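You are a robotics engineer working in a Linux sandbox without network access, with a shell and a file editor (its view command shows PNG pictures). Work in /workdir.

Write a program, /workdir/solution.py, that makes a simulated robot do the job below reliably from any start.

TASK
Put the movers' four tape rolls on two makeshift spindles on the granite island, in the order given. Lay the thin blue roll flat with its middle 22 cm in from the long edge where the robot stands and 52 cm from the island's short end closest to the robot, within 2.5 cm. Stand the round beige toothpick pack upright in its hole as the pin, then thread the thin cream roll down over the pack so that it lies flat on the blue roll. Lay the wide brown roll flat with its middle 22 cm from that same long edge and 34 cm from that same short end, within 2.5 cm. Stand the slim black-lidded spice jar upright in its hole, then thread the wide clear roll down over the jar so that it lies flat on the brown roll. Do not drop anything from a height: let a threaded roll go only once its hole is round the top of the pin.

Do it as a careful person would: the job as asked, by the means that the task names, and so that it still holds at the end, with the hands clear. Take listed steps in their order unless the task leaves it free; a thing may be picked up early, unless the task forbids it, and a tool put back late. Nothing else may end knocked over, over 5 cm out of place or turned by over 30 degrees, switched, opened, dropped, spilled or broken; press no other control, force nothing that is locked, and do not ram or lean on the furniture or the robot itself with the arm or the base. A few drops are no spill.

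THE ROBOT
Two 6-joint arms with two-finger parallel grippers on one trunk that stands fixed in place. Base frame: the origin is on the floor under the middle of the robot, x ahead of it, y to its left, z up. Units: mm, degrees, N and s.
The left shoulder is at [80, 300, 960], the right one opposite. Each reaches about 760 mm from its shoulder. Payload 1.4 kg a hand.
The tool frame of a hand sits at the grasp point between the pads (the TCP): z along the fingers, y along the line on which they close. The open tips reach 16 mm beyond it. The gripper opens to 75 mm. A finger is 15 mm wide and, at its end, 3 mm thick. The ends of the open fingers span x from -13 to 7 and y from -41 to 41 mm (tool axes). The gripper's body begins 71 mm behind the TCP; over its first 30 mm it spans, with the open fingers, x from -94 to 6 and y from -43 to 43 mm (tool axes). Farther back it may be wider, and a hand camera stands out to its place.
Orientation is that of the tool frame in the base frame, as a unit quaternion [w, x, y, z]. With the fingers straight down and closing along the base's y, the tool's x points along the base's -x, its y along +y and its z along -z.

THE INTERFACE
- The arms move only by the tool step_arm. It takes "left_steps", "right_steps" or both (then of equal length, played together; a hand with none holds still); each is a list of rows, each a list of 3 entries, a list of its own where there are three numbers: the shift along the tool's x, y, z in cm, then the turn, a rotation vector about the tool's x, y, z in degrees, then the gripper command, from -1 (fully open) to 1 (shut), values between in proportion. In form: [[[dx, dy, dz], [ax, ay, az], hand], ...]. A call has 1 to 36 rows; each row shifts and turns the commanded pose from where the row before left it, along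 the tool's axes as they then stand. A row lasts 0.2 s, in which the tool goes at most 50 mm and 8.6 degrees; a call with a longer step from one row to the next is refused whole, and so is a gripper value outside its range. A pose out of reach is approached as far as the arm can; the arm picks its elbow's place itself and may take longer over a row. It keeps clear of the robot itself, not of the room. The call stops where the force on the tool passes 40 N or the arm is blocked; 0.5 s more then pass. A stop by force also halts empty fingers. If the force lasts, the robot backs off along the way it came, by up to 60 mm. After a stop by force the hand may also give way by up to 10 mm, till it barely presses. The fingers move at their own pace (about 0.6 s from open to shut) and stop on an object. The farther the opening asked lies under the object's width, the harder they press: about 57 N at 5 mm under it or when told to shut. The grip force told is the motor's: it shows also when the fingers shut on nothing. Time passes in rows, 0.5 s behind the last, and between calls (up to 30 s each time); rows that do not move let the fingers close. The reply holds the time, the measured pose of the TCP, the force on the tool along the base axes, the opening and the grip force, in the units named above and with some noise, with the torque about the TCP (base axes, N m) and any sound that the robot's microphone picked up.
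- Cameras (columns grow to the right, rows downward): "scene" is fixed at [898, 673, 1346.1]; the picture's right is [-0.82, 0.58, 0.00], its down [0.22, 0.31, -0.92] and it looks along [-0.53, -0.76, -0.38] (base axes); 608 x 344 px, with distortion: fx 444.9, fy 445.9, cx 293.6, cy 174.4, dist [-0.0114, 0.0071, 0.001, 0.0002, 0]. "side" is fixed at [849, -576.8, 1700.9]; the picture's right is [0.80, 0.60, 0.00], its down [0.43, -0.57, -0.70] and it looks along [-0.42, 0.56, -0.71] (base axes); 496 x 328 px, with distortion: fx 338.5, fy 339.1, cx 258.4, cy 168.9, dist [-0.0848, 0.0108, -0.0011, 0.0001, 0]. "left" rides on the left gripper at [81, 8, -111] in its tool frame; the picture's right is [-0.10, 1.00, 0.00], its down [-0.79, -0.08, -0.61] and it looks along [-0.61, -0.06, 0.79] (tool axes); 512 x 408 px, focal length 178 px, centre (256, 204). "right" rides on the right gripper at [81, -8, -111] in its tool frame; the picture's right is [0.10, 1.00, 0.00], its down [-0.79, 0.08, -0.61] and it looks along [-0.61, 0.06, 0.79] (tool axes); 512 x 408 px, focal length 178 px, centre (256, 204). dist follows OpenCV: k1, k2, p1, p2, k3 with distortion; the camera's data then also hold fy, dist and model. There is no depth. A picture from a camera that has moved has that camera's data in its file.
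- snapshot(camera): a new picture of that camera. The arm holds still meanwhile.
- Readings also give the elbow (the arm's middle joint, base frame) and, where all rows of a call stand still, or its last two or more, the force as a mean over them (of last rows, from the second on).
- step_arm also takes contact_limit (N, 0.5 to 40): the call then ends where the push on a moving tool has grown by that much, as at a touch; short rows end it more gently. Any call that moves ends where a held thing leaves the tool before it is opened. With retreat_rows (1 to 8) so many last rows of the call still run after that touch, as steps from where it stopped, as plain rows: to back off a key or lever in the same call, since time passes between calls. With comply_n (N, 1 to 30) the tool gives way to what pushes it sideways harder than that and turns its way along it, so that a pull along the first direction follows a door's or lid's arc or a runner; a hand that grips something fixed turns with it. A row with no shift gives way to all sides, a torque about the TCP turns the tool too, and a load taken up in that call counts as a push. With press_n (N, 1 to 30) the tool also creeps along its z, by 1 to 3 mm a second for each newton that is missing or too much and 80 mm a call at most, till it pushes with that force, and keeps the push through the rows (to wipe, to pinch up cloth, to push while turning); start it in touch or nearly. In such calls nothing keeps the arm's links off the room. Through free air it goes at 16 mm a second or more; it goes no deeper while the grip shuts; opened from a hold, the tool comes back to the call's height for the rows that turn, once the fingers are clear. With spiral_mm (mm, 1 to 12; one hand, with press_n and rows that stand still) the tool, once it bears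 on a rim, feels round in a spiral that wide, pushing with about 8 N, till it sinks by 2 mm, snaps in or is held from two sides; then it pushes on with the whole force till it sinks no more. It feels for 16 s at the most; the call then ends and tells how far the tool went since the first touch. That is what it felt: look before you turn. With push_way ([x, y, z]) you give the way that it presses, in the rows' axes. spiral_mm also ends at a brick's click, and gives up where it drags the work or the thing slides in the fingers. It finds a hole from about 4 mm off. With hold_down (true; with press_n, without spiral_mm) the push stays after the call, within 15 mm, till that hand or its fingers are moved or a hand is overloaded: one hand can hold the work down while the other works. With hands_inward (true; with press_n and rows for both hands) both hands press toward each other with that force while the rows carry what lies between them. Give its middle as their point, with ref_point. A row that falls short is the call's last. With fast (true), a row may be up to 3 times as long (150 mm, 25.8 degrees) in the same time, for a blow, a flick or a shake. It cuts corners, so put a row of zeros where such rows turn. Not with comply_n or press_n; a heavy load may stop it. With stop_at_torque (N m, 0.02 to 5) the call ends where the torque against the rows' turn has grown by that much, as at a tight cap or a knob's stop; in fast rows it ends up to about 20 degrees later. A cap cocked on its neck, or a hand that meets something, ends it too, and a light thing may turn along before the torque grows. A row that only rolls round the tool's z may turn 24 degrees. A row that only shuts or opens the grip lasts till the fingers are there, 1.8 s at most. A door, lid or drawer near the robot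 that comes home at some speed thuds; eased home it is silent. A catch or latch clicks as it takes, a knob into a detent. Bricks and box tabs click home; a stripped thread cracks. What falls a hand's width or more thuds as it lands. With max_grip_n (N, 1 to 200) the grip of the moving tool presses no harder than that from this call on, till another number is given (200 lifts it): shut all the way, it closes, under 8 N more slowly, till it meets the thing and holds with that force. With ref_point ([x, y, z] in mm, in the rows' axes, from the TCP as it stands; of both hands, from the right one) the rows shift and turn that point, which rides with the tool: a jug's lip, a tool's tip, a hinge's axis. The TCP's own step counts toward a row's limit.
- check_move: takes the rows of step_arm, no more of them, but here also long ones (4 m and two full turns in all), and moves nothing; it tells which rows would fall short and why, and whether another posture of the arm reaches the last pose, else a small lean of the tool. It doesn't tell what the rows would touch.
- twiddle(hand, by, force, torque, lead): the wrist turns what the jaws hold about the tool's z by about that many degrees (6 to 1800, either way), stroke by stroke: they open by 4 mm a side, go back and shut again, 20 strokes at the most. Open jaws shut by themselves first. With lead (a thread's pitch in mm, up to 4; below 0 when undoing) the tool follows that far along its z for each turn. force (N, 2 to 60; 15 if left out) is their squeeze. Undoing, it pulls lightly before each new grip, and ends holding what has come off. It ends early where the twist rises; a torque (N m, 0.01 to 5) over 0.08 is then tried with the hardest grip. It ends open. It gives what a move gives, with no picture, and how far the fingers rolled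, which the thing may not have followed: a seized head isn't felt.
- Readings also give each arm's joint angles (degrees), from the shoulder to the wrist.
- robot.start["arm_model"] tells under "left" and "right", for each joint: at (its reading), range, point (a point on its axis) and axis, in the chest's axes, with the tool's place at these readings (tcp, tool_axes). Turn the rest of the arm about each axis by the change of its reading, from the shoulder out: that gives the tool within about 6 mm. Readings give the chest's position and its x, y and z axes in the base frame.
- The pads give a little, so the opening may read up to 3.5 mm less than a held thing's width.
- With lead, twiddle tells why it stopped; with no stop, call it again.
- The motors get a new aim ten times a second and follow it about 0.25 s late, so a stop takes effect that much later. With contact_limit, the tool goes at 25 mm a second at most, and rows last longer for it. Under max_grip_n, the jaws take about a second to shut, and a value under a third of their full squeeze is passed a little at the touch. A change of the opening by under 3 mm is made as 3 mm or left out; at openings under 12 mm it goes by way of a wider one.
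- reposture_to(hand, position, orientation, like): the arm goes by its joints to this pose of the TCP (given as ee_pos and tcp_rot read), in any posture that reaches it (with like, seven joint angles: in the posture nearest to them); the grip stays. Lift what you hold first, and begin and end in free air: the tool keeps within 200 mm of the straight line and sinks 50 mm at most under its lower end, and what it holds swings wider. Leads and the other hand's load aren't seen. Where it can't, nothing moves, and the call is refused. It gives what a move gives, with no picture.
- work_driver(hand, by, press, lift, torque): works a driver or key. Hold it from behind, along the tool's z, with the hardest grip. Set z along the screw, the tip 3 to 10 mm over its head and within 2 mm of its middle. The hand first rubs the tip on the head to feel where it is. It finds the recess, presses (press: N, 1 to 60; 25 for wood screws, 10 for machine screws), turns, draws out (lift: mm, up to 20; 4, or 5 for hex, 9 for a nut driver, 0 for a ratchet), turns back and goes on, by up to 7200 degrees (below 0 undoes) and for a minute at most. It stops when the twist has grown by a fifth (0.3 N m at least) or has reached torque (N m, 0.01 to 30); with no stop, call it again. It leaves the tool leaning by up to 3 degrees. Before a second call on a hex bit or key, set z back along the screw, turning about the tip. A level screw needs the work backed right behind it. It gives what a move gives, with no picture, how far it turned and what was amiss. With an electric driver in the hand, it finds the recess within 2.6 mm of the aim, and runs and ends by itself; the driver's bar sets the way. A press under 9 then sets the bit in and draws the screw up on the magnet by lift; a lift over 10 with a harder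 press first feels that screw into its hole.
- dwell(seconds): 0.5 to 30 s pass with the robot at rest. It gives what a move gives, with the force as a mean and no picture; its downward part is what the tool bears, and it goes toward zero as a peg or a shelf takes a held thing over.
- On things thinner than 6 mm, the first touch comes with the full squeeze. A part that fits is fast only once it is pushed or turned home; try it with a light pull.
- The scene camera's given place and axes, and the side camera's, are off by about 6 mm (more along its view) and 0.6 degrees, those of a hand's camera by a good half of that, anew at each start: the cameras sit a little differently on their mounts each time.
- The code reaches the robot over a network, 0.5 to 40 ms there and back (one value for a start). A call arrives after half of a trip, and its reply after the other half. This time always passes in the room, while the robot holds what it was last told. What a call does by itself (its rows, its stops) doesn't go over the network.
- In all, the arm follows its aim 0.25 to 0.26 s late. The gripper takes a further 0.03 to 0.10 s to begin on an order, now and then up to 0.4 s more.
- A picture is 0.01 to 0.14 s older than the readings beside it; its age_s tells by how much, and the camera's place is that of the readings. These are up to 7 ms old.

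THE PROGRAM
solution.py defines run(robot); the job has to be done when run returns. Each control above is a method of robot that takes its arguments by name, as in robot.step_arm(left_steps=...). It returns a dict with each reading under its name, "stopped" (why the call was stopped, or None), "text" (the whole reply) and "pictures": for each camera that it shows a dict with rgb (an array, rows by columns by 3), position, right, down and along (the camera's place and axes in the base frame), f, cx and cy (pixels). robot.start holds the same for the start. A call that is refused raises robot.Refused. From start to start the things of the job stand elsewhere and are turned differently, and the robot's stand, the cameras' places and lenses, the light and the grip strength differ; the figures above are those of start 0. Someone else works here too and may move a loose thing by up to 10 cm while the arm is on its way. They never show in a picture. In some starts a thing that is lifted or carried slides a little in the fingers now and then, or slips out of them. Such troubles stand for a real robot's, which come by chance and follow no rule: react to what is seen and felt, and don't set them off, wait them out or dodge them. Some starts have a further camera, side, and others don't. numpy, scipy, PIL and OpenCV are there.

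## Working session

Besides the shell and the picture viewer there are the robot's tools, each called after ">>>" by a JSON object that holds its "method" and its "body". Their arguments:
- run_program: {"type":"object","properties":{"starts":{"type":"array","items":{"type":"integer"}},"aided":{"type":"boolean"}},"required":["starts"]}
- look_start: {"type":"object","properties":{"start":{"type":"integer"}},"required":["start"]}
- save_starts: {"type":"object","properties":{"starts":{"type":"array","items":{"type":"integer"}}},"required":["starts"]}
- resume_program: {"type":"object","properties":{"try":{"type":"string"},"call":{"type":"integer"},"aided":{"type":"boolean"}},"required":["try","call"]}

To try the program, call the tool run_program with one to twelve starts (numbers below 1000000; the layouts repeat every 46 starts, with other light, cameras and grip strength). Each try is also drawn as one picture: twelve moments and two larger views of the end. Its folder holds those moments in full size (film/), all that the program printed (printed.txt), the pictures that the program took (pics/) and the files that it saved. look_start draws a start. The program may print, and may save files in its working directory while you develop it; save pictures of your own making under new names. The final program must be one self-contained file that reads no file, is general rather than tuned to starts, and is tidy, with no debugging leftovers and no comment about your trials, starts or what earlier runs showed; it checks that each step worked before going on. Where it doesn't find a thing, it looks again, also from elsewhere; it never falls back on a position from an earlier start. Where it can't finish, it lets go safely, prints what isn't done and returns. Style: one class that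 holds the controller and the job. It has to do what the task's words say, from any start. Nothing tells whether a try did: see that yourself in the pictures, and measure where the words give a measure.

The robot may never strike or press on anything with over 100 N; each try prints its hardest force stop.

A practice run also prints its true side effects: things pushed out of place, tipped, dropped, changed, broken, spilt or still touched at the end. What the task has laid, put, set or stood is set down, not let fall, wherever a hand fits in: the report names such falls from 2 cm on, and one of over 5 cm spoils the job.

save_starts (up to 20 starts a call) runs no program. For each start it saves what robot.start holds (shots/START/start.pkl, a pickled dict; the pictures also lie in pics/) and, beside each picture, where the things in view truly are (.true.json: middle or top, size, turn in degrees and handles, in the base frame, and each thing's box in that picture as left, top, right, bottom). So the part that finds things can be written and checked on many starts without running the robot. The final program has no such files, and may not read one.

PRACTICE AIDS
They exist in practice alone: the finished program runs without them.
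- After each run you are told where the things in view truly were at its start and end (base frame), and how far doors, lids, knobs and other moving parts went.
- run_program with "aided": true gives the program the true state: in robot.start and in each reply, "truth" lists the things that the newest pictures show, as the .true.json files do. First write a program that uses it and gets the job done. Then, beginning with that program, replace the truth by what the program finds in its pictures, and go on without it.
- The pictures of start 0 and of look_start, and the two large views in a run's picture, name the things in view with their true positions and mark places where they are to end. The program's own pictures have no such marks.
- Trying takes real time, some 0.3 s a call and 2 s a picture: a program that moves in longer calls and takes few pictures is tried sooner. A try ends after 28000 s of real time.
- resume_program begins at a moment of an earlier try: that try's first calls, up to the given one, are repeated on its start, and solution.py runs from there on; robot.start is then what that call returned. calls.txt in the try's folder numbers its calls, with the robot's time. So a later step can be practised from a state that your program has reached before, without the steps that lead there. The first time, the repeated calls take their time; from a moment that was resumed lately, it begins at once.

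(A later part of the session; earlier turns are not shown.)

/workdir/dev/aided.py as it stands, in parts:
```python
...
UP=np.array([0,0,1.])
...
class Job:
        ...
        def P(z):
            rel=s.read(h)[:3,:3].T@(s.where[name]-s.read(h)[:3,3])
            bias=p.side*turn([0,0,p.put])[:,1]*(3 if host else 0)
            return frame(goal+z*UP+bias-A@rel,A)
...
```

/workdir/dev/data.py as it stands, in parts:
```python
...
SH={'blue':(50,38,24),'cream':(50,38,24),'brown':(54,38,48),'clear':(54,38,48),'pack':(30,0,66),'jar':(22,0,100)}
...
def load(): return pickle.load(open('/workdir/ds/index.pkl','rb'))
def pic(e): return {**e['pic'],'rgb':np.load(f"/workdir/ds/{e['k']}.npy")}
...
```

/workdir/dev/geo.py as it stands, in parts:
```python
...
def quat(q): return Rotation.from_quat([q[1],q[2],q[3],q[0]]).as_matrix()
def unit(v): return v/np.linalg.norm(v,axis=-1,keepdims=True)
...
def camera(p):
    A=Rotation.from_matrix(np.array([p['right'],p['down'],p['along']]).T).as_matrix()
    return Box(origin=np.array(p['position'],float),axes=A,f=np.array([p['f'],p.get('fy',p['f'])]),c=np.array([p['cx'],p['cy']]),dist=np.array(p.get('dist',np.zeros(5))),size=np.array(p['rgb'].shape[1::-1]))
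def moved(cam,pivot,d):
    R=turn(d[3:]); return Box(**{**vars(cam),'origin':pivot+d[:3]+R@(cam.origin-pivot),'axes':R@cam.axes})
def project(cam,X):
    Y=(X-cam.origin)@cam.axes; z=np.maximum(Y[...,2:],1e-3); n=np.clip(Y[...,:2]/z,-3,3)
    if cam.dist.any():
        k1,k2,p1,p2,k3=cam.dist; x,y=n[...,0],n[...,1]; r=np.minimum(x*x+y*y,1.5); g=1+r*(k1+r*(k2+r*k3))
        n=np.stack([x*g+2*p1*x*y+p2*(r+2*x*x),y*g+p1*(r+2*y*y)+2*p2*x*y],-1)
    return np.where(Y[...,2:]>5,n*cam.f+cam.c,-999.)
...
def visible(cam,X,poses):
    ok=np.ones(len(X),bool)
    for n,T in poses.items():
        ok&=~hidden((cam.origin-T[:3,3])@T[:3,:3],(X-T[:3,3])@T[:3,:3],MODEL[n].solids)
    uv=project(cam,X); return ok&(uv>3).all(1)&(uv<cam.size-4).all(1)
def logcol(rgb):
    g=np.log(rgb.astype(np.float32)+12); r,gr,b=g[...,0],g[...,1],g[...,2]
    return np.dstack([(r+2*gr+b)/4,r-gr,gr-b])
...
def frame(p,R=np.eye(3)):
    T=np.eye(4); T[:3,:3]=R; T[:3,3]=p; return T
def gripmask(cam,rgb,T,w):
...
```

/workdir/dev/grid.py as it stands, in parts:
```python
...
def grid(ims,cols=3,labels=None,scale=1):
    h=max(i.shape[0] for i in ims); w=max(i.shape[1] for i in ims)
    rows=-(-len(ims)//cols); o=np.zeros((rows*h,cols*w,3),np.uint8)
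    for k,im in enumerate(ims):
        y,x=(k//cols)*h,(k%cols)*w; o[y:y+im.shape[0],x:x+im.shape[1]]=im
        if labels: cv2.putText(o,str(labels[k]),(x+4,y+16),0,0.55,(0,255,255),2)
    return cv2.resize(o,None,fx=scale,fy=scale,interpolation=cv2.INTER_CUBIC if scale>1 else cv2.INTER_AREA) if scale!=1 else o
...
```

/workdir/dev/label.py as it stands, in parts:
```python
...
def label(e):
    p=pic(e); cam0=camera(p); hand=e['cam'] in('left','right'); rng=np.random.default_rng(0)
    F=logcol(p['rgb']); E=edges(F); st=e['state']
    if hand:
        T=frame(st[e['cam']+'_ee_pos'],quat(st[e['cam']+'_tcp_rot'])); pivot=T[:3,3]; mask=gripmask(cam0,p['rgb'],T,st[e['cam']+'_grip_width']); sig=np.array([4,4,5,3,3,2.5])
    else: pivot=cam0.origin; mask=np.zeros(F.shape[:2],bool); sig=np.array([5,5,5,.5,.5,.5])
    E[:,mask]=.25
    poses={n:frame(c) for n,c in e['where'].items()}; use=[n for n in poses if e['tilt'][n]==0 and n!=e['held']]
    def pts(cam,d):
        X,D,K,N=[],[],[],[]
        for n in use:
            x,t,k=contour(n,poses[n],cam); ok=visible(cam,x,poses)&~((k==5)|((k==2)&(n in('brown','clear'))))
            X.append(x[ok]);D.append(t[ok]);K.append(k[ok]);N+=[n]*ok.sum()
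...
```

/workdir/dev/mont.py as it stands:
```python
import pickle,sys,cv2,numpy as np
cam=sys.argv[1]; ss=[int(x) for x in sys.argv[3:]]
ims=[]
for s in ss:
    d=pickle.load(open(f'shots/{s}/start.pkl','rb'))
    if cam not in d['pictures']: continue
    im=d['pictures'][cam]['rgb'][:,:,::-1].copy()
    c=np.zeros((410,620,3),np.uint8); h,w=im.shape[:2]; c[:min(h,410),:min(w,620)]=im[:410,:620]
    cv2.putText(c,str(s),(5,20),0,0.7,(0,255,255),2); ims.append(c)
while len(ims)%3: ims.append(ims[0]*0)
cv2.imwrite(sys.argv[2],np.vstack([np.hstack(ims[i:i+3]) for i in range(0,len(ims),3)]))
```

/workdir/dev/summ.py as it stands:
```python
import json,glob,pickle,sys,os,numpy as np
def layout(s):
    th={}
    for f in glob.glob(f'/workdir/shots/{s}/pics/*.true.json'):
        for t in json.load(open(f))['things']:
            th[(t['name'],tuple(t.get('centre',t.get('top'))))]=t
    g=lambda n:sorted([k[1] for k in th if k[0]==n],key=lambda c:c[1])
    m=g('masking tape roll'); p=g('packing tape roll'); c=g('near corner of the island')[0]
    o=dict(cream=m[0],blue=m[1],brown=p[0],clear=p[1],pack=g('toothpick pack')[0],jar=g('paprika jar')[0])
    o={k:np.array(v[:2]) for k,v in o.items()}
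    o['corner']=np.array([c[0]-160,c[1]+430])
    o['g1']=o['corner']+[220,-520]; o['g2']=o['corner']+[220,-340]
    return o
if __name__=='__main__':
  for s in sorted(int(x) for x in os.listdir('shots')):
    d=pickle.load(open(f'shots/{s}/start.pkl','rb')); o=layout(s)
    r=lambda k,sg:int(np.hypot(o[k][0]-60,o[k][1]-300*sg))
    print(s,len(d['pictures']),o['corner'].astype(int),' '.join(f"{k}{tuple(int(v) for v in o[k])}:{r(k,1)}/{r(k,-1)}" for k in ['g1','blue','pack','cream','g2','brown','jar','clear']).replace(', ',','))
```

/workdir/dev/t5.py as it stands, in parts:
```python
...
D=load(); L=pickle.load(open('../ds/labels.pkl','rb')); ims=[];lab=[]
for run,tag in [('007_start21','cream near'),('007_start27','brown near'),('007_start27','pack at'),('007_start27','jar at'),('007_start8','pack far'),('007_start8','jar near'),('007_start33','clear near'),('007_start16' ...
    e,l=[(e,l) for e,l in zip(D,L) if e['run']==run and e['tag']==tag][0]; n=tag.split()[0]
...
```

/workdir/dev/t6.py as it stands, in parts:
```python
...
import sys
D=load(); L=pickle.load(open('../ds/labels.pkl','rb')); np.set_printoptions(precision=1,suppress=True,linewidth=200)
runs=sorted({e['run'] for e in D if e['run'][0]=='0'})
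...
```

```bash
cd /workdir/dev; cat > t7.py <<'EOF'
from data import *; from geo import *
from multiprocessing import Pool
cv2.setNumThreads(1)
D=load(); L=pickle.load(open('../ds/labels.pkl','rb')); np.set_printoptions(precision=2,suppress=True,linewidth=200)
def patches(n):
    R,h,H=SH[n]
    if h: return [(n+' side',R,R,4,H-5),(n+' top',43.5,R-2.5,H,H),('core in',38,38,3,H-3),('core top',39.5,39.5,H,H)]
    if n=='pack': return [('pack side',30,30,6,60),('pack top',0,26,66,66)]
    return [('red',22,22,3,9),('label',22,22,16,68),('red top',21.5,20,76,82),('lid',19.5,19.5,89,98),('lid top',0,16,100,100)]
def one(k):
    e,l=D[k],L[k]
    if not l or l['fit']<.4 or e['held'] or any(x in e['tag'] for x in(' at','shut','open','down')): return None
    p=pic(e); cam=moved(camera(p),l['pivot'],l['d']); rng=np.random.default_rng(k); F=logcol(p['rgb']); st=e['state']
    mask=np.zeros(F.shape[:2],bool)
    if e['cam'] in('left','right'):
        T=frame(st[e['cam']+'_ee_pos'],quat(st[e['cam']+'_tcp_rot'])); mask=gripmask(camera(p),p['rgb'],T,st[e['cam']+'_grip_width'])
    poses={n:frame(c) for n,c in e['where'].items()}
    X=np.c_[rng.uniform(400,800,1500),rng.uniform(-500,170,1500),np.full(1500,914.)]
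    def px(X):
        X=X[visible(cam,X,poses)]; u=np.round(project(cam,X)).astype(int); ok=~mask[u[:,1],u[:,0]]; return u[ok]
    u=px(X)
    if len(u)<50: return None
    B=cv2.GaussianBlur(F,(0,0),1); g=np.median(B[u[:,1],u[:,0]],0)
    Lm=cv2.GaussianBlur(F[...,0],(0,0),.8); tex=cv2.GaussianBlur(abs(Lm-cv2.GaussianBlur(F[...,0],(0,0),2)),(0,0),1.5)
    G=np.dstack([B-g,np.log(tex)]); out={'granite':G[u[:,1],u[:,0]][:200]}
    for n in poses:
        if e['tilt'][n]: continue
        for name,r0,r1,z0,z1 in patches(n):
            a=rng.uniform(0,6.283,200); t=rng.uniform(0,1,200); r=r0+(r1-r0)*t; X=np.c_[r*np.cos(a),r*np.sin(a),z0+(z1-z0)*t]+e['where'][n]
            v=unit(cam.origin-X); nr=np.c_[np.cos(a),np.sin(a),0*a]*(-1 if name=='core in' else 1) if z0!=z1 else UP
            X=X[(v*nr).sum(1)>.3]; u=px(X)
            if len(u)>25: out[name]=G[u[:,1],u[:,0]]
    return k,g,out
with Pool(2) as P: R=[r for r in P.map(one,range(len(D)),8) if r]
pickle.dump(R,open('../ds/colours.pkl','wb'))
print(len(R)); print('granite abs',np.percentile([r[1] for r in R],[1,10,50,90,99],axis=0).T)
for kind in (('left','right'),('scene','side')):
  print(kind)
  for n in sorted({n for r in R for n in r[2]}):
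    S=[r[2][n] for r in R if n in r[2] and D[r[0]]['cam'] in kind]
    if not S: continue
    med=np.array([np.median(s,0) for s in S]); w=np.array([1.48*np.median(abs(s-np.median(s,0)),0) for s in S])
    print(f'{n:11s}{len(S):4d} med',np.median(med,0),'between',1.48*np.median(abs(med-np.median(med,0)),0),'within',np.median(w,0),'p5',np.percentile(med,5,axis=0),'p95',np.percentile(med,95,axis=0))
EOF
python t7.py
```

```text
296
granite abs [[4.74 4.84 4.94 5.13 5.25]
 [0.06 0.13 0.16 0.19 0.24]
 [0.11 0.18 0.22 0.26 0.28]]
('left', 'right')
blue side   150 med [-0.7  -0.47 -0.59 -4.27] between [0.1  0.02 0.02 0.66] within [0.08 0.03 0.02 0.62] p5 [-0.87 -0.5  -0.62 -5.15] p95 [-0.56 -0.39 -0.54 -2.41]
blue top     88 med [-0.16 -0.45 -0.58 -3.2 ] between [0.09 0.03 0.03 0.38] within [0.06 0.1  0.05 0.41] p5 [-0.33 -0.49 -0.61 -4.12] p95 [-0.07 -0.27 -0.42 -2.66]
brown side  120 med [-0.79  0.25  0.45 -4.33] between [0.07 0.02 0.03 0.44] within [0.11 0.02 0.06 0.66] p5 [-0.91  0.23  0.41 -4.97] p95 [-0.59  0.29  0.52 -3.01]
brown top    73 med [-0.23  0.19  0.27 -3.05] between [0.09 0.03 0.06 0.29] within [0.13 0.06 0.15 0.71] p5 [-0.36  0.14  0.18 -3.54] p95 [-0.11  0.23  0.36 -2.46]
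clear side  132 med [-0.32  0.07  0.37 -4.33] between [0.08 0.01 0.02 0.91] within [0.09 0.01 0.03 0.78] p5 [-0.48  0.05  0.33 -5.49] p95 [-0.17  0.09  0.4  -3.1 ]
clear top    64 med [ 0.16  0.01  0.25 -3.27] between [0.06 0.01 0.04 0.77] within [0.05 0.01 0.08 1.01] p5 [ 0.01 -0.    0.17 -4.93] p95 [ 0.23  0.02  0.32 -1.89]
core in     150 med [-0.59  0.08  0.16 -3.89] between [0.13 0.01 0.02 0.99] within [0.14 0.01 0.02 0.71] p5 [-0.82  0.06  0.13 -5.02] p95 [-0.33  0.1   0.19 -2.18]
core top    171 med [ 0.09  0.02  0.1  -2.39] between [0.11 0.03 0.08 0.33] within [0.08 0.02 0.03 0.25] p5 [-0.15 -0.05 -0.06 -3.02] p95 [ 0.23  0.1   0.2  -1.73]
cream side  131 med [ 0.01 -0.05 -0.04 -4.45] between [0.18 0.02 0.02 0.8 ] within [0.09 0.01 0.01 0.66] p5 [-0.26 -0.07 -0.07 -5.38] p95 [ 0.23 -0.03 -0.01 -2.98]
cream top   108 med [ 0.44 -0.09 -0.09 -2.61] between [0.07 0.01 0.01 0.62] within [0.04 0.01 0.01 0.46] p5 [ 0.31 -0.15 -0.17 -3.95] p95 [ 0.52 -0.08 -0.06 -1.82]
granite     188 med [ 0.    0.    0.   -3.56] between [0.01 0.   0.   0.16] within [0.11 0.02 0.03 0.49] p5 [-0.01 -0.   -0.   -3.82] p95 [ 0.01  0.    0.   -3.25]
label       122 med [ 0.11 -0.08 -0.13 -2.76] between [0.11 0.02 0.02 0.56] within [0.14 0.02 0.02 0.74] p5 [-0.21 -0.1  -0.18 -3.63] p95 [ 0.25 -0.04 -0.09 -2.01]
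lid         122 med [-1.06 -0.05 -0.14 -2.21] between [0.14 0.05 0.03 0.47] within [0.16 0.04 0.04 0.32] p5 [-1.44 -0.09 -0.18 -3.04] p95 [-0.69  0.06  0.16 -1.24]
lid top       7 med [-0.57 -0.14 -0.22 -4.37] between [0.07 0.01 0.   0.55] within [0.01 0.01 0.   0.71] p5 [-0.66 -0.15 -0.23 -4.7 ] p95 [-0.5  -0.12 -0.21 -3.51]
pack side   101 med [-0.11 -0.01 -0.01 -3.55] between [0.12 0.01 0.02 0.34] within [0.12 0.01 0.02 0.48] p5 [-0.32 -0.03 -0.05 -3.97] p95 [ 0.04  0.02  0.02 -2.85]
pack top     40 med [ 0.44 -0.07 -0.08 -3.4 ] between [0.03 0.01 0.01 0.58] within [0.04 0.01 0.01 0.55] p5 [ 0.37 -0.12 -0.12 -4.37] p95 [ 0.47 -0.05 -0.07 -2.53]
red          96 med [-0.97  0.54  0.14 -1.68] between [0.14 0.14 0.05 0.17] within [0.15 0.13 0.05 0.16] p5 [-1.14  0.34  0.04 -2.89] p95 [-0.66  0.7   0.2  -1.48]
red top     120 med [-0.7   0.71  0.08 -2.38] between [0.11 0.08 0.04 0.3 ] within [0.11 0.12 0.06 0.31] p5 [-0.88  0.56 -0.   -3.6 ] p95 [-0.57  0.81  0.14 -2.02]
('scene', 'side')
blue side   107 med [-0.68 -0.41 -0.56 -2.54] between [0.07 0.06 0.04 0.51] within [0.08 0.09 0.07 0.24] p5 [-0.77 -0.47 -0.6  -3.23] p95 [-0.51 -0.26 -0.38 -2.02]
blue top     92 med [-0.09 -0.29 -0.44 -2.73] between [0.05 0.06 0.05 0.15] within [0.07 0.11 0.1  0.37] p5 [-0.24 -0.35 -0.51 -2.89] p95 [-0.03 -0.21 -0.35 -2.17]
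brown side  108 med [-0.7   0.25  0.44 -3.07] between [0.06 0.02 0.04 0.41] within [0.1  0.02 0.06 0.73] p5 [-0.8   0.22  0.32 -4.01] p95 [-0.61  0.28  0.48 -2.6 ]
brown top    86 med [-0.17  0.15  0.24 -2.74] between [0.07 0.03 0.09 0.33] within [0.1  0.05 0.12 0.4 ] p5 [-0.29  0.11  0.13 -3.1 ] p95 [-0.06  0.2   0.35 -2.13]
clear side  106 med [-0.31  0.07  0.36 -3.67] between [0.08 0.01 0.02 0.53] within [0.09 0.01 0.03 0.67] p5 [-0.47  0.05  0.31 -4.84] p95 [-0.2   0.09  0.39 -3.01]
clear top   101 med [ 0.17  0.01  0.22 -2.5 ] between [0.03 0.01 0.05 0.34] within [0.04 0.01 0.07 0.36] p5 [ 0.08 -0.02  0.13 -3.32] p95 [ 0.24  0.03  0.29 -2.05]
core in     104 med [-0.47  0.08  0.17 -2.72] between [0.14 0.01 0.03 0.53] within [0.12 0.01 0.03 0.56] p5 [-0.73  0.06  0.12 -4.51] p95 [-0.29  0.1   0.22 -2.06]
core top    107 med [ 0.06  0.02  0.18 -2.27] between [0.07 0.01 0.03 0.21] within [0.09 0.01 0.03 0.24] p5 [-0.08 -0.    0.1  -2.5 ] p95 [ 0.16  0.05  0.24 -1.84]
cream side   99 med [-0.06 -0.06 -0.05 -3.18] between [0.06 0.01 0.02 0.53] within [0.07 0.01 0.01 0.4 ] p5 [-0.14 -0.08 -0.09 -3.99] p95 [ 0.11 -0.04 -0.01 -2.44]
cream top   103 med [ 0.41 -0.09 -0.09 -2.01] between [0.08 0.02 0.03 0.2 ] within [0.05 0.01 0.01 0.16] p5 [ 0.3  -0.16 -0.13 -2.41] p95 [ 0.51 -0.06 -0.05 -1.82]
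granite     108 med [-0.   -0.   -0.   -3.42] between [0.01 0.   0.   0.15] within [0.12 0.02 0.03 0.44] p5 [-0.02 -0.   -0.01 -3.62] p95 [ 0.02  0.    0.   -3.23]
label        87 med [ 0.17 -0.08 -0.15 -2.47] between [0.07 0.02 0.02 0.3 ] within [0.11 0.02 0.02 0.63] p5 [-0.   -0.1  -0.17 -3.05] p95 [ 0.26 -0.03 -0.11 -2.02]
lid         107 med [-1.05  0.04 -0.08 -2.01] between [0.13 0.1  0.04 0.28] within [0.13 0.1  0.06 0.18] p5 [-1.42 -0.04 -0.14 -2.48] p95 [-0.88  0.25  0.04 -1.21]
lid top     101 med [-0.61 -0.13 -0.22 -2.92] between [0.13 0.01 0.02 0.49] within [0.01 0.01 0.01 0.5 ] p5 [-0.78 -0.14 -0.24 -4.77] p95 [-0.21 -0.1  -0.17 -2.41]
pack side    98 med [-0.07 -0.   -0.01 -3.76] between [0.07 0.01 0.02 0.23] within [0.1  0.01 0.01 0.44] p5 [-0.33 -0.02 -0.03 -4.02] p95 [ 0.02  0.02  0.03 -2.38]
pack top    104 med [ 0.46 -0.07 -0.09 -3.81] between [0.05 0.02 0.02 0.61] within [0.02 0.   0.01 0.81] p5 [ 0.4  -0.19 -0.16 -4.68] p95 [ 0.55 -0.05 -0.05 -3.02]
red          84 med [-0.71  0.34  0.08 -1.94] between [0.3  0.17 0.08 0.19] within [0.15 0.12 0.04 0.21] p5 [-1.    0.16 -0.02 -2.35] p95 [-0.41  0.6   0.18 -1.69]
red top      96 med [-0.72  0.71  0.15 -2.21] between [0.09 0.15 0.06 0.27] within [0.07 0.07 0.03 0.17] p5 [-0.87  0.45  0.07 -3.05] p95 [-0.61  0.84  0.27 -1.42]
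```

```bash
cd /workdir; python dev/mont.py scene view/a.png 1 2 5 7 9 10 11 13 14 15 17 18
```

```text
(no output)
```

View /workdir/view/a.png

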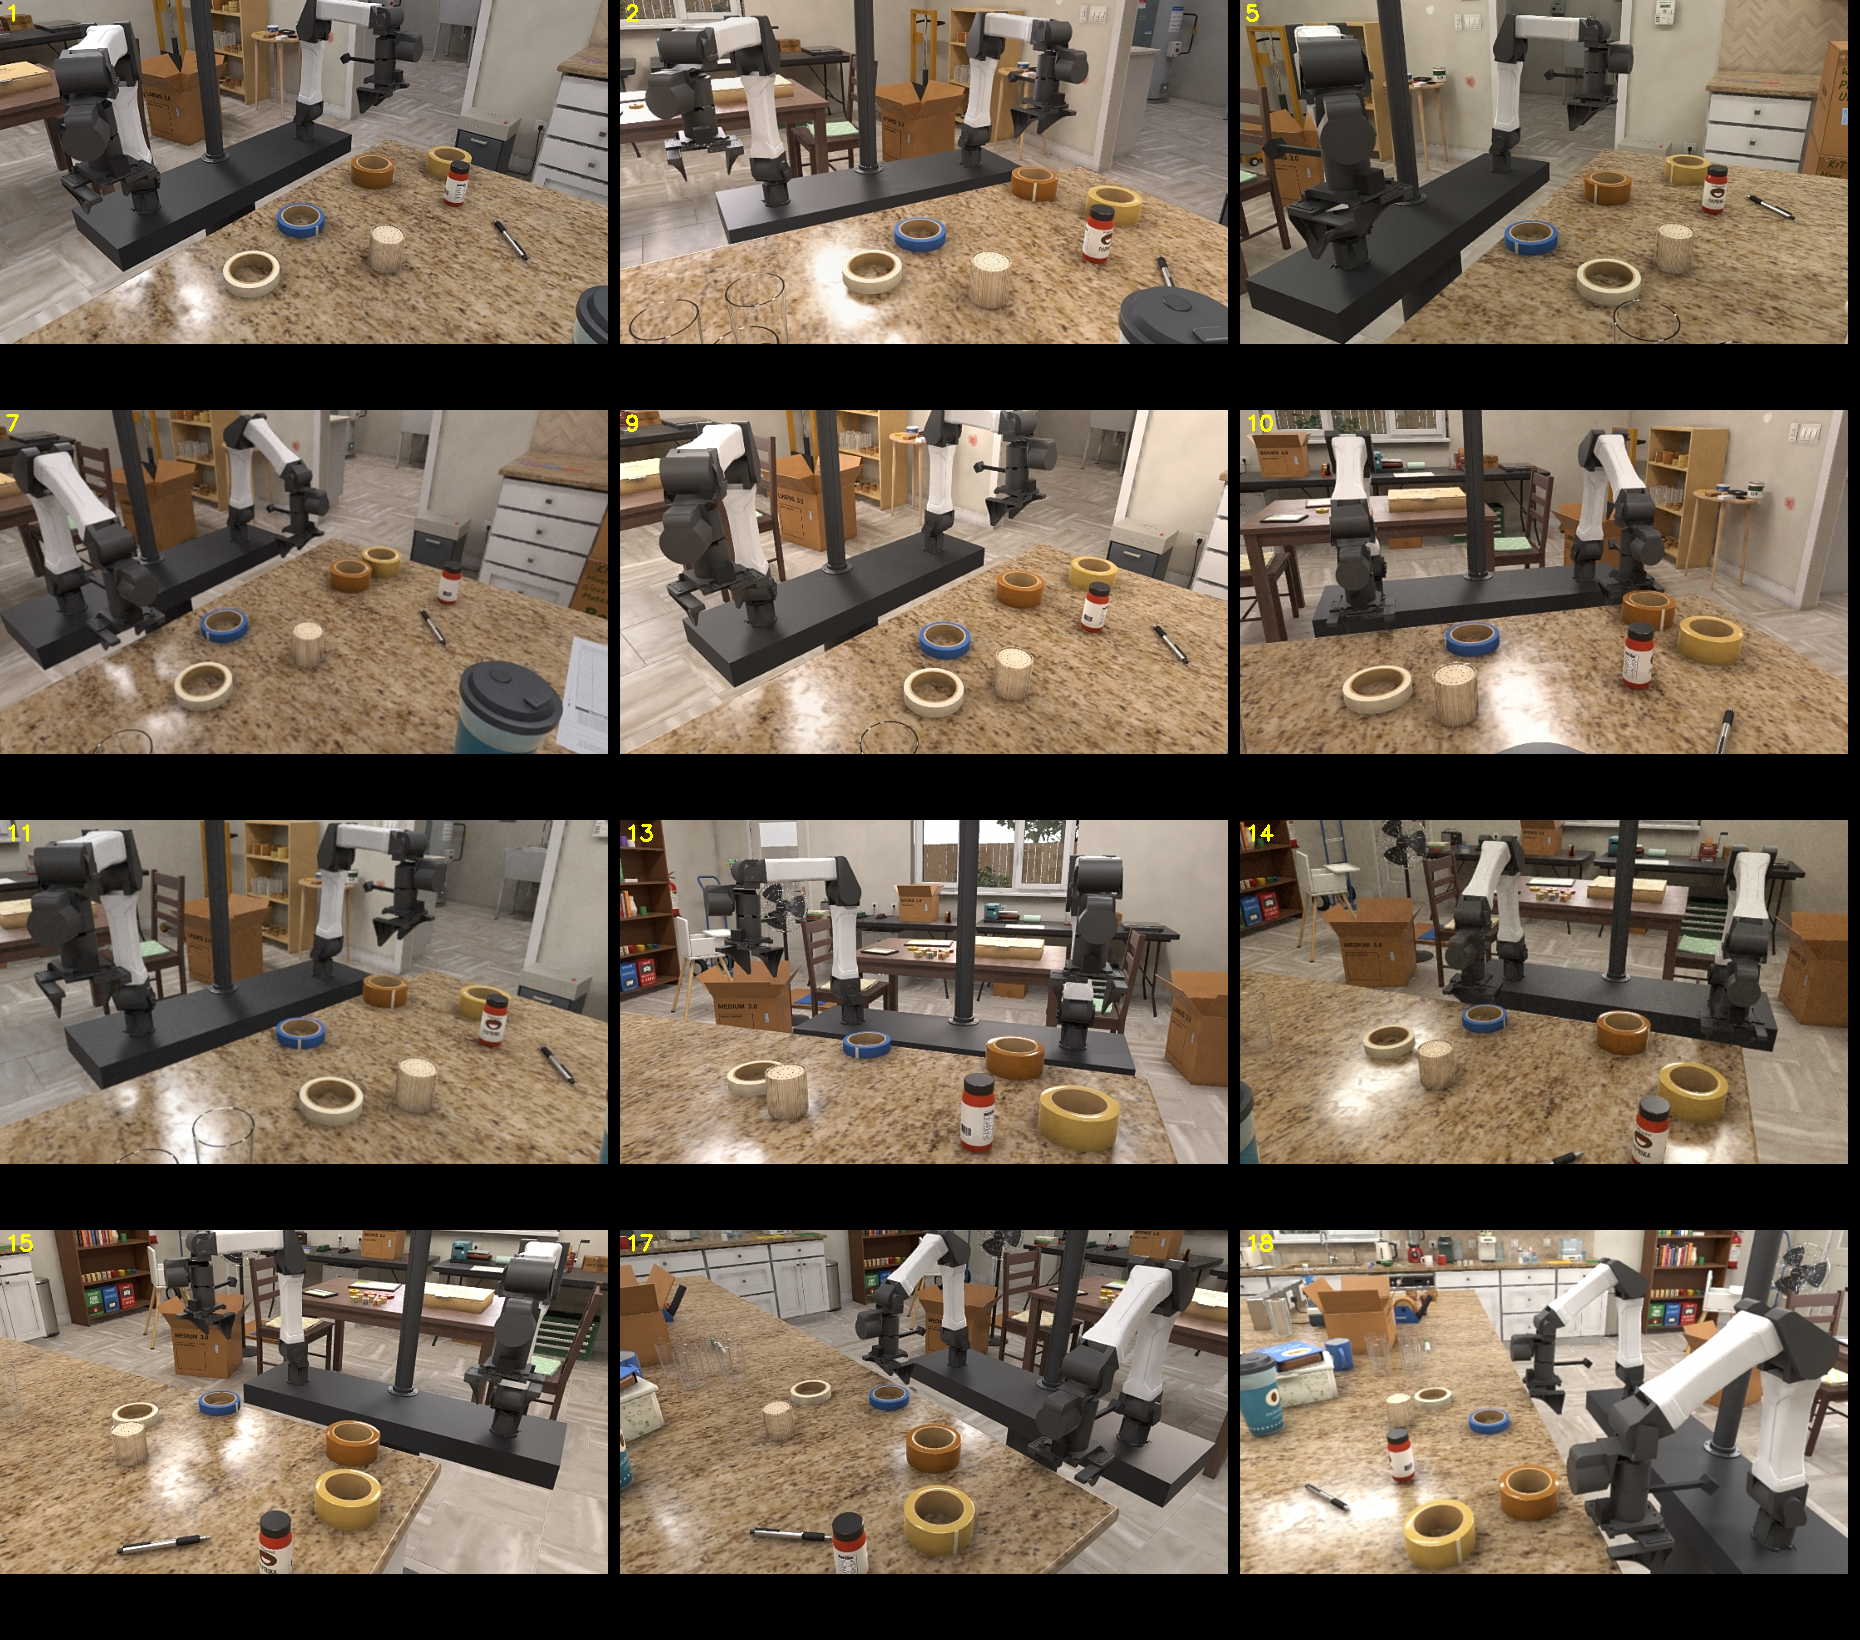

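```bash
cd /workdir/dev; cat > t8.py <<'EOF'
from data import *; from geo import *; from grid import grid
D=load(); ims=[];lab=[]
for e in D:
    if e['tag']=='survey' and e['cam'] in('left','right'):
        p=pic(e); cam=camera(p); st=e['state']; h=e['cam']; T=frame(st[h+'_ee_pos'],quat(st[h+'_tcp_rot'])); w=st[h+'_grip_width']
        X=np.array([(x,s*w/2,16) for s in(1,-1) for x in(-13,-3,7)]+[(0,s*w/2,0) for s in (1,-1)])@T[:3,:3].T+T[:3,3]; uv=project(cam,X)
        c=uv.mean(0); s=3.2; M=np.array([[-s,0,225+s*c[0]],[0,-s,130+s*c[1]]]); im=cv2.warpAffine(p['rgb'][:,:,::-1],M,(450,200),flags=cv2.INTER_CUBIC)
        for q in uv@M[:,:2].T+M[:,2]: cv2.circle(im,tuple(np.round(q).astype(int)),2,(0,255,0),-1)
        ims.append(im); lab.append(e['run'][4:]+' '+h)
cv2.imwrite('../view/a.png',grid(ims,4,lab))
EOF
python t8.py
```

```text
(no output)
```

View /workdir/view/a.png

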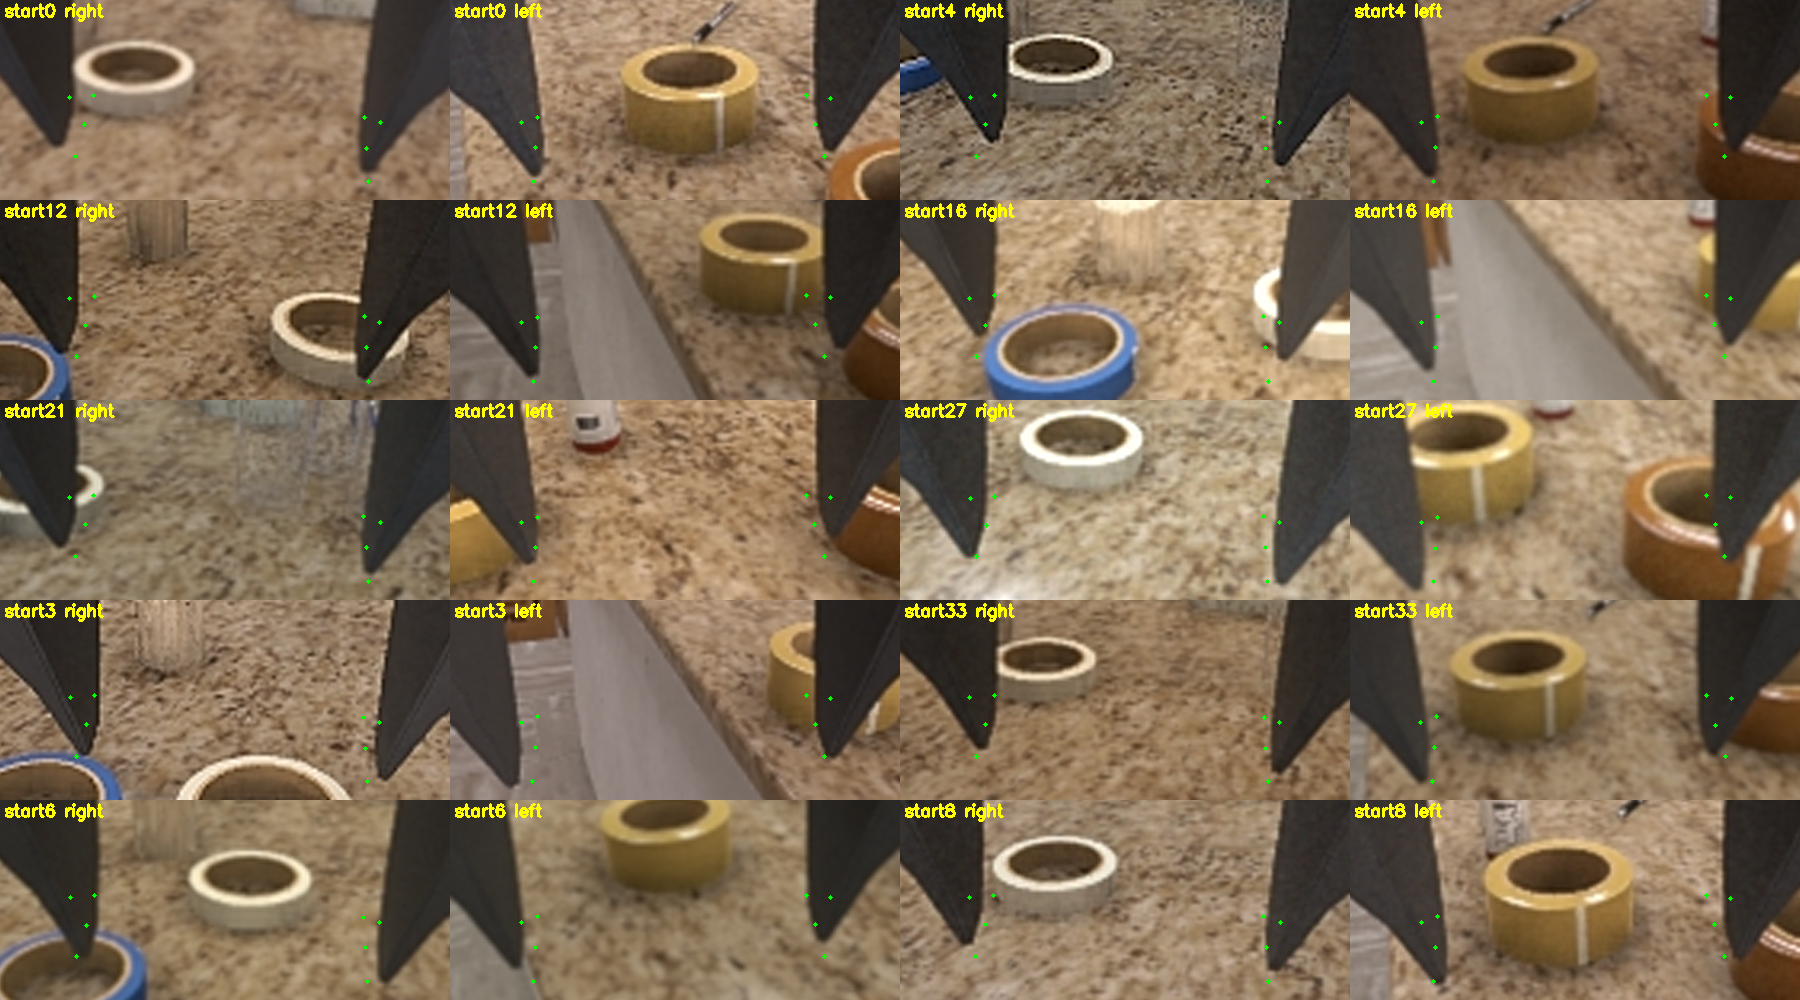

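```bash
cd /workdir/dev; cat > t9.py <<'EOF'
from data import *; from geo import *; from grid import grid
D=load(); ims=[];lab=[]
for lo,hi in((74,76),(13,20)):
    S=[pic(e)['rgb'] for e in D if e['run']=='007_start27' and e['cam']=='right' and lo<e['state']['right_grip_width']<hi]
    if lo<20: S=[pic(e)['rgb'] for e in D if e['run']=='007_start27' and e['cam']=='right' and e['tag'].startswith('blue') and lo<e['state']['right_grip_width']<hi]
    print(len(S),[e['state']['right_grip_width'] for e in D if e['run']=='007_start27' and e['cam']=='right' and lo<e['state']['right_grip_width']<hi])
    im=np.max(S,0); im=(255*(im/255.)**.55).astype(np.uint8)[160:,70:430,::-1]; im=cv2.resize(im,None,fx=3.6,fy=3.6,interpolation=cv2.INTER_CUBIC)
    for x in range(80,430,20):
        X=int((x-70+.5)*3.6); cv2.line(im,(X,0),(X,900),(0,255,0),1) if x%40==0 else None; cv2.putText(im,str(x),(X,12),0,.4,(0,0,255))
    for y in range(180,408,20):
        Y=int((y-160+.5)*3.6); cv2.line(im,(0,Y),(1300,Y),(0,255,0),1) if y%40==0 else None; cv2.putText(im,str(y),(0,Y),0,.4,(0,0,255))
    ims.append(im)
cv2.imwrite('../view/a.png',np.vstack(ims))
print({tuple(pic(e)['rgb'].shape)+(e['pic']['f'],e['pic']['cx'],e['pic']['cy'],'dist' in e['pic']) for e in D if e['cam']=='right' and e['tag']=='start'})
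EOF
python t9.py
```

```text
4 [74.9, 74.5, 74.5, 74.5]
5 [14.8, 14.8, 14.8, 14.8, 14.8, 14.4, 14.4, 14.4, 14.4, 14.4]
{(408, 512, 3, 177.7, 256.0, 204.0, False)}
```

View /workdir/view/a.png

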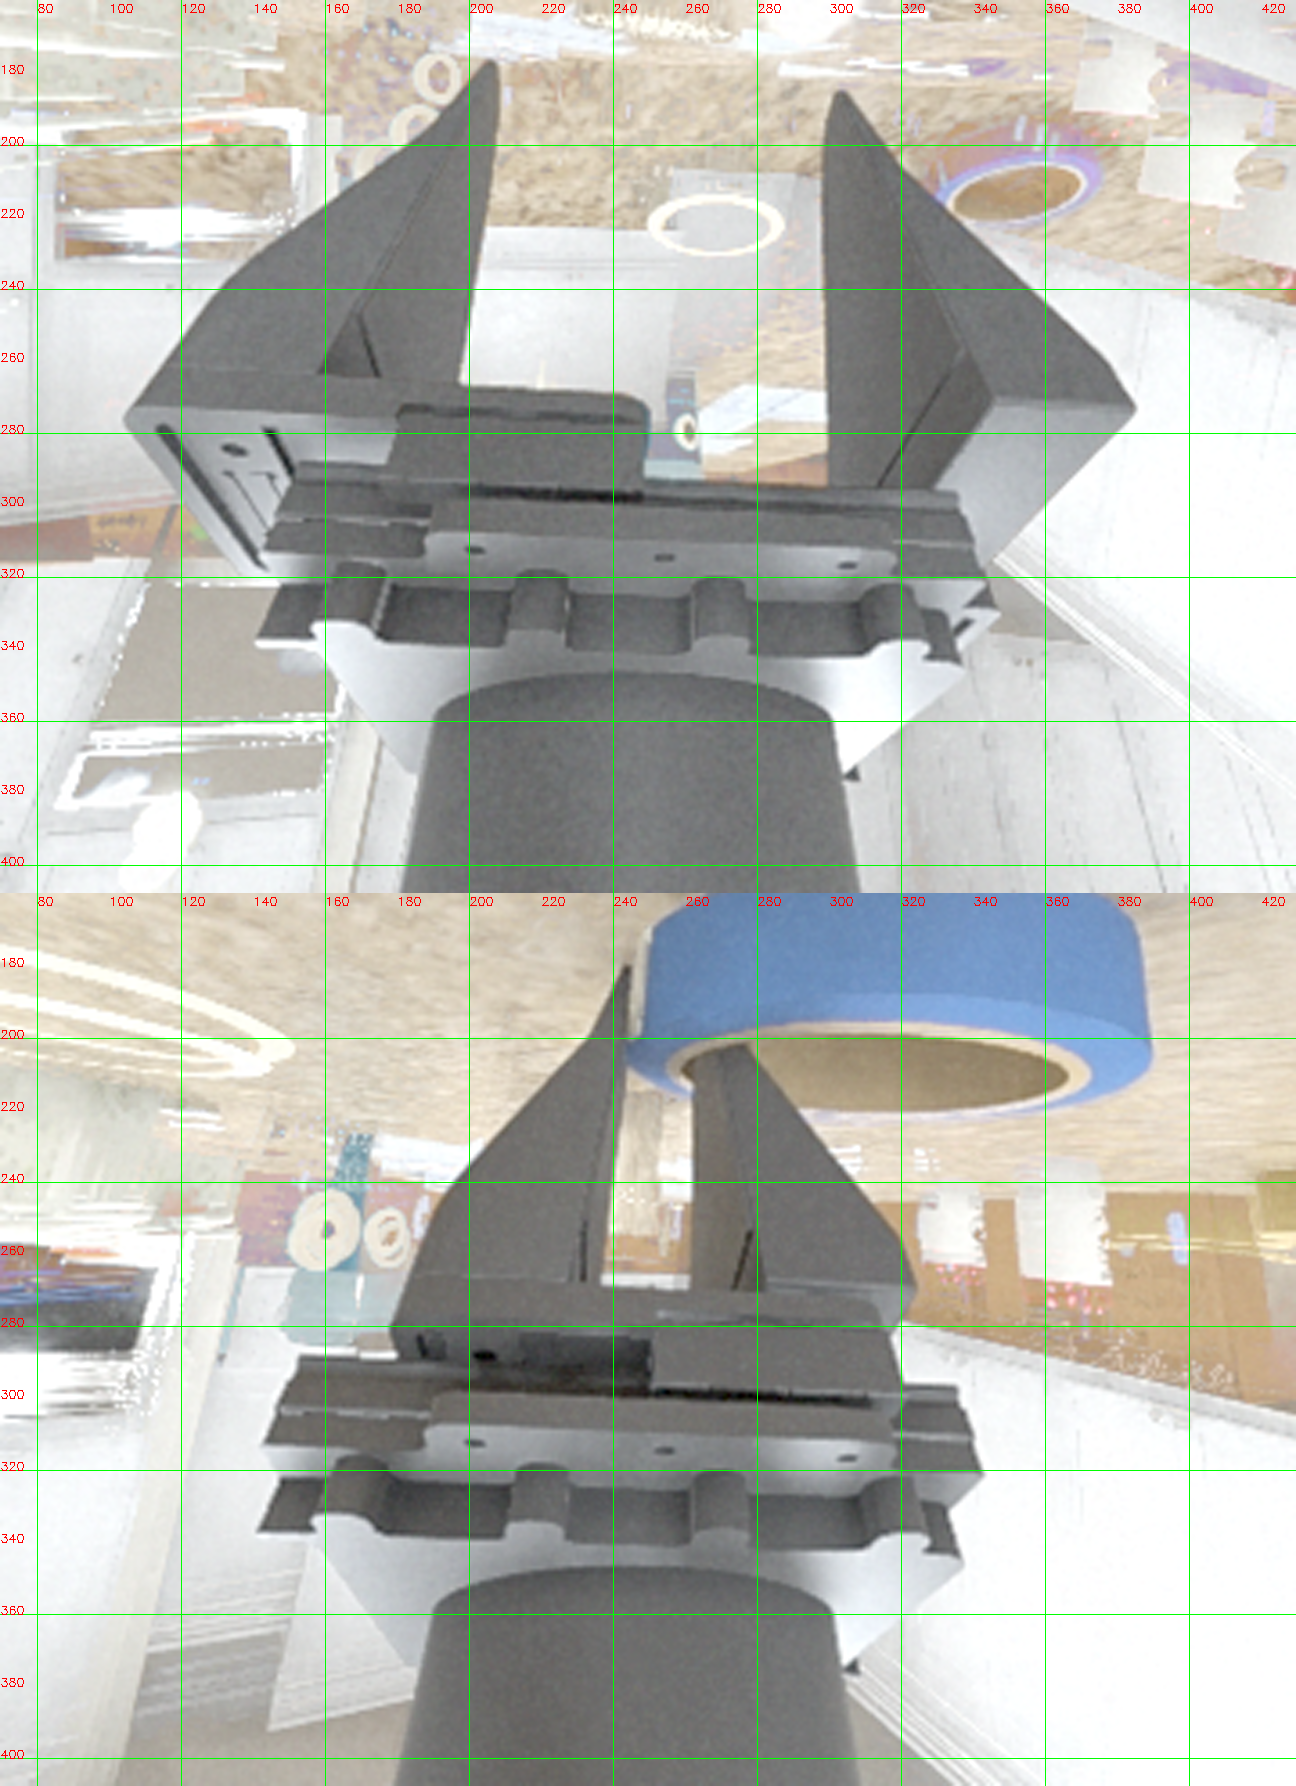

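```bash
cd /workdir/dev; cat > t10.py <<'EOF'
from data import *; from geo import *; from grid import grid
from scipy.optimize import least_squares
np.set_printoptions(precision=1,suppress=True,linewidth=200)
D=load(); E=[e for e in D if e['cam'] in('left','right') and (e['tag'] in('survey','blue far','brown far','cream far','cream done'))]
keys=sorted({(e['run'],e['cam']) for e in E})
V0=np.array([(-55,0,-55),(-10,0,10),(4,0,16),(4,3,16),(7,8,-8),(10,26,-52),(11,29,-68)],float)
items=[]
for e in E:
    p=pic(e); cam=camera(p); st=e['state']; h=e['cam']; T=frame(st[h+'_ee_pos'],quat(st[h+'_tcp_rot']))
    cam.origin=(cam.origin-T[:3,3])@T[:3,:3]; cam.axes=T[:3,:3].T@cam.axes
    items.append((keys.index((e['run'],h)),cam,st[h+'_grip_width'],cv2.GaussianBlur(p['rgb'].astype(np.float32).max(2),(0,0),.6),p['rgb']))
print(len(items),items[0][1].origin,items[-1][1].origin)
seg=[0]*8+[1]*3+[3]*5+[4]*8+[5]*3; tt=np.concatenate([np.linspace(.3,.95,8),np.linspace(.2,.8,3),np.linspace(.15,.85,5),np.linspace(.1,.9,8),np.linspace(.2,.8,3)]); seg=np.array(seg)
def pts(V,d,it):
    _,cam,w,_,_=it; cam=moved(cam,cam.origin,d); U=[];N=[]
    for s in(1,-1):
        uv=project(cam,(V+[0,w/2,0])*[1,s,1]); a,b=uv[seg],uv[seg+1]; t=unit(b-a); U.append(a+(b-a)*tt[:,None]); N.append(s*np.c_[t[:,1],-t[:,0]])
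    return np.vstack(U),np.vstack(N)
V=V0.copy(); d=np.zeros((len(keys),6)); sg=np.array([2.5,2.5,2.5,.3,.3,.3])
for W in (12,8,5,3,3):
    obs=[]
    for it in items:
        u,n=pts(V,d[it[0]],it); s=np.arange(-W,W+.1,.25); q=(u[:,None]+s[None,:,None]*n[:,None]).astype(np.float32)
        pr=cv2.remap(it[3],q,None,cv2.INTER_LINEAR); g=(pr[:,6:]-pr[:,:-6])*(pr[:,:-6]<110); k=g.argmax(1); obs.append((u+s[3:-3][k][:,None]*n,g.max(1)>15))
    def res(z):
        V=z[:21].reshape(7,3); d=z[21:].reshape(-1,6); r=[]
        for it,(o,ok) in zip(items,obs):
            u,n=pts(V,d[it[0]],it); r.append(((o-u)*n).sum(1)*ok)
        return np.concatenate(r)
    z=np.r_[V.ravel(),d.ravel()]; ps=np.full((7,3),8.); ps[:3,1]=.05; ps[2:4,2]=.05; ps[0,2]=.1; ps=np.r_[ps.ravel(),np.tile(sg,len(keys))]; z0=np.r_[V0.ravel(),0*d.ravel()]
    r=res(z); J=np.zeros((len(r),len(z))); own=np.repeat([it[0] for it in items],2*len(seg))
    for i in range(21): J[:,i]=(res(z+.01*np.eye(len(z))[i])-r)/.01
    for i in range(6):
        dz=np.zeros(len(z)); dz[21+i::6]=.01; c=(res(z+dz)-r)/.01; J[np.arange(len(r)),21+6*own+i]=c
    x=np.zeros(len(z))
    for _ in range(6):
        w=1/(1+((r+J@x)/(W/5))**2); x=np.linalg.solve(J.T@(J*w[:,None])+np.diag(1/ps**2),-J.T@(w*r)-(z-z0)/ps**2)
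    z=z+x; V=z[:21].reshape(7,3); d=z[21:].reshape(-1,6); print(W,np.median(abs(res(z))))
print(V); print(d.mean(0),d.std(0))
for k,x in zip(keys,d): print(k,x)
ims=[]
for it in items[::6][:9]:
    im=cv2.resize(it[4][160:310,90:420,::-1],None,fx=1.8,fy=1.8)
    for q in pts(V,d[it[0]],it)[0]: cv2.circle(im,tuple(np.round((q-[90,160]+.5)*1.8).astype(int)),1,(0,255,0),-1)
    ims.append(im)
cv2.imwrite('../view/a.png',grid(ims,3,['']*9))
EOF
python t10.py
```

```text
60 [  80.    -8.1 -110.6] [  80.9    7.8 -111.4]
12 0.3220185423518132
8 0.27036008800406525
5 0.2625227345671869
3 0.25250031445427734
3 0.24581362173736718
[[-53.3   0.1 -55. ]
 [ -7.9   0.1  14.4]
 [  7.5   0.   16. ]
 [  6.    2.4  16. ]
 [  5.3   7.6 -10.6]
 [  6.5  24.4 -53.6]
 [  8.3  22.4 -67.5]]
[-0.   0.1  0.3 -0.1  0.   0.1] [2.6 1.7 2.6 0.2 0.1 0.2]
('006_start0', 'left') [ 1.4  1.9 -3.1  0.2  0.   0. ]
('006_start0', 'right') [-1.4 -2.5  2.3 -0.1  0.3  0.2]
('006_start4', 'left') [-0.2  1.2  0.7  0.  -0.1  0.1]
('006_start4', 'right') [ 6.1  1.4 -4.6 -0.5 -0.1 -0.2]
('007_start12', 'left') [-1.3  1.9  1.9 -0.1 -0.   0.2]
('007_start12', 'right') [ 0.  -3.1 -0.3 -0.1 -0.  -0.1]
('007_start16', 'left') [ 1.4  0.4  0.4 -0.1 -0.   0.1]
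('007_start16', 'right') [ 2.9  0.5  2.5 -0.5  0.2 -0.2]
('007_start21', 'left') [ 1.4  0.9  2.4 -0.2  0.1  0.2]
('007_start21', 'right') [-1.  -1.5  2.4 -0.1 -0.   0.2]
('007_start27', 'left') [-4.3 -1.3  2.5 -0.  -0.2  0.3]
('007_start27', 'right') [-3.9  0.6  2.6 -0.2  0.1 -0.1]
('007_start3', 'left') [-4.8 -1.9  4.2  0.  -0.2  0.1]
('007_start3', 'right') [-0.   1.4 -1.4 -0.6  0.  -0.1]
('007_start33', 'left') [ 2.4 -2.7 -5.5 -0.1 -0.1  0.2]
('007_start33', 'right') [ 2.5  0.8 -1.8 -0.2 -0.1 -0.1]
('007_start6', 'left') [ 1.5 -0.9  2.2  0.2 -0.1  0.3]
('007_start6', 'right') [-1.1  1.6 -1.2 -0.3  0.1 -0.2]
('007_start8', 'left') [-1.7  2.6 -1.9  0.1 -0.  -0.2]
('007_start8', 'right') [-0.1  0.   2.4  0.   0.1  0.2]
```

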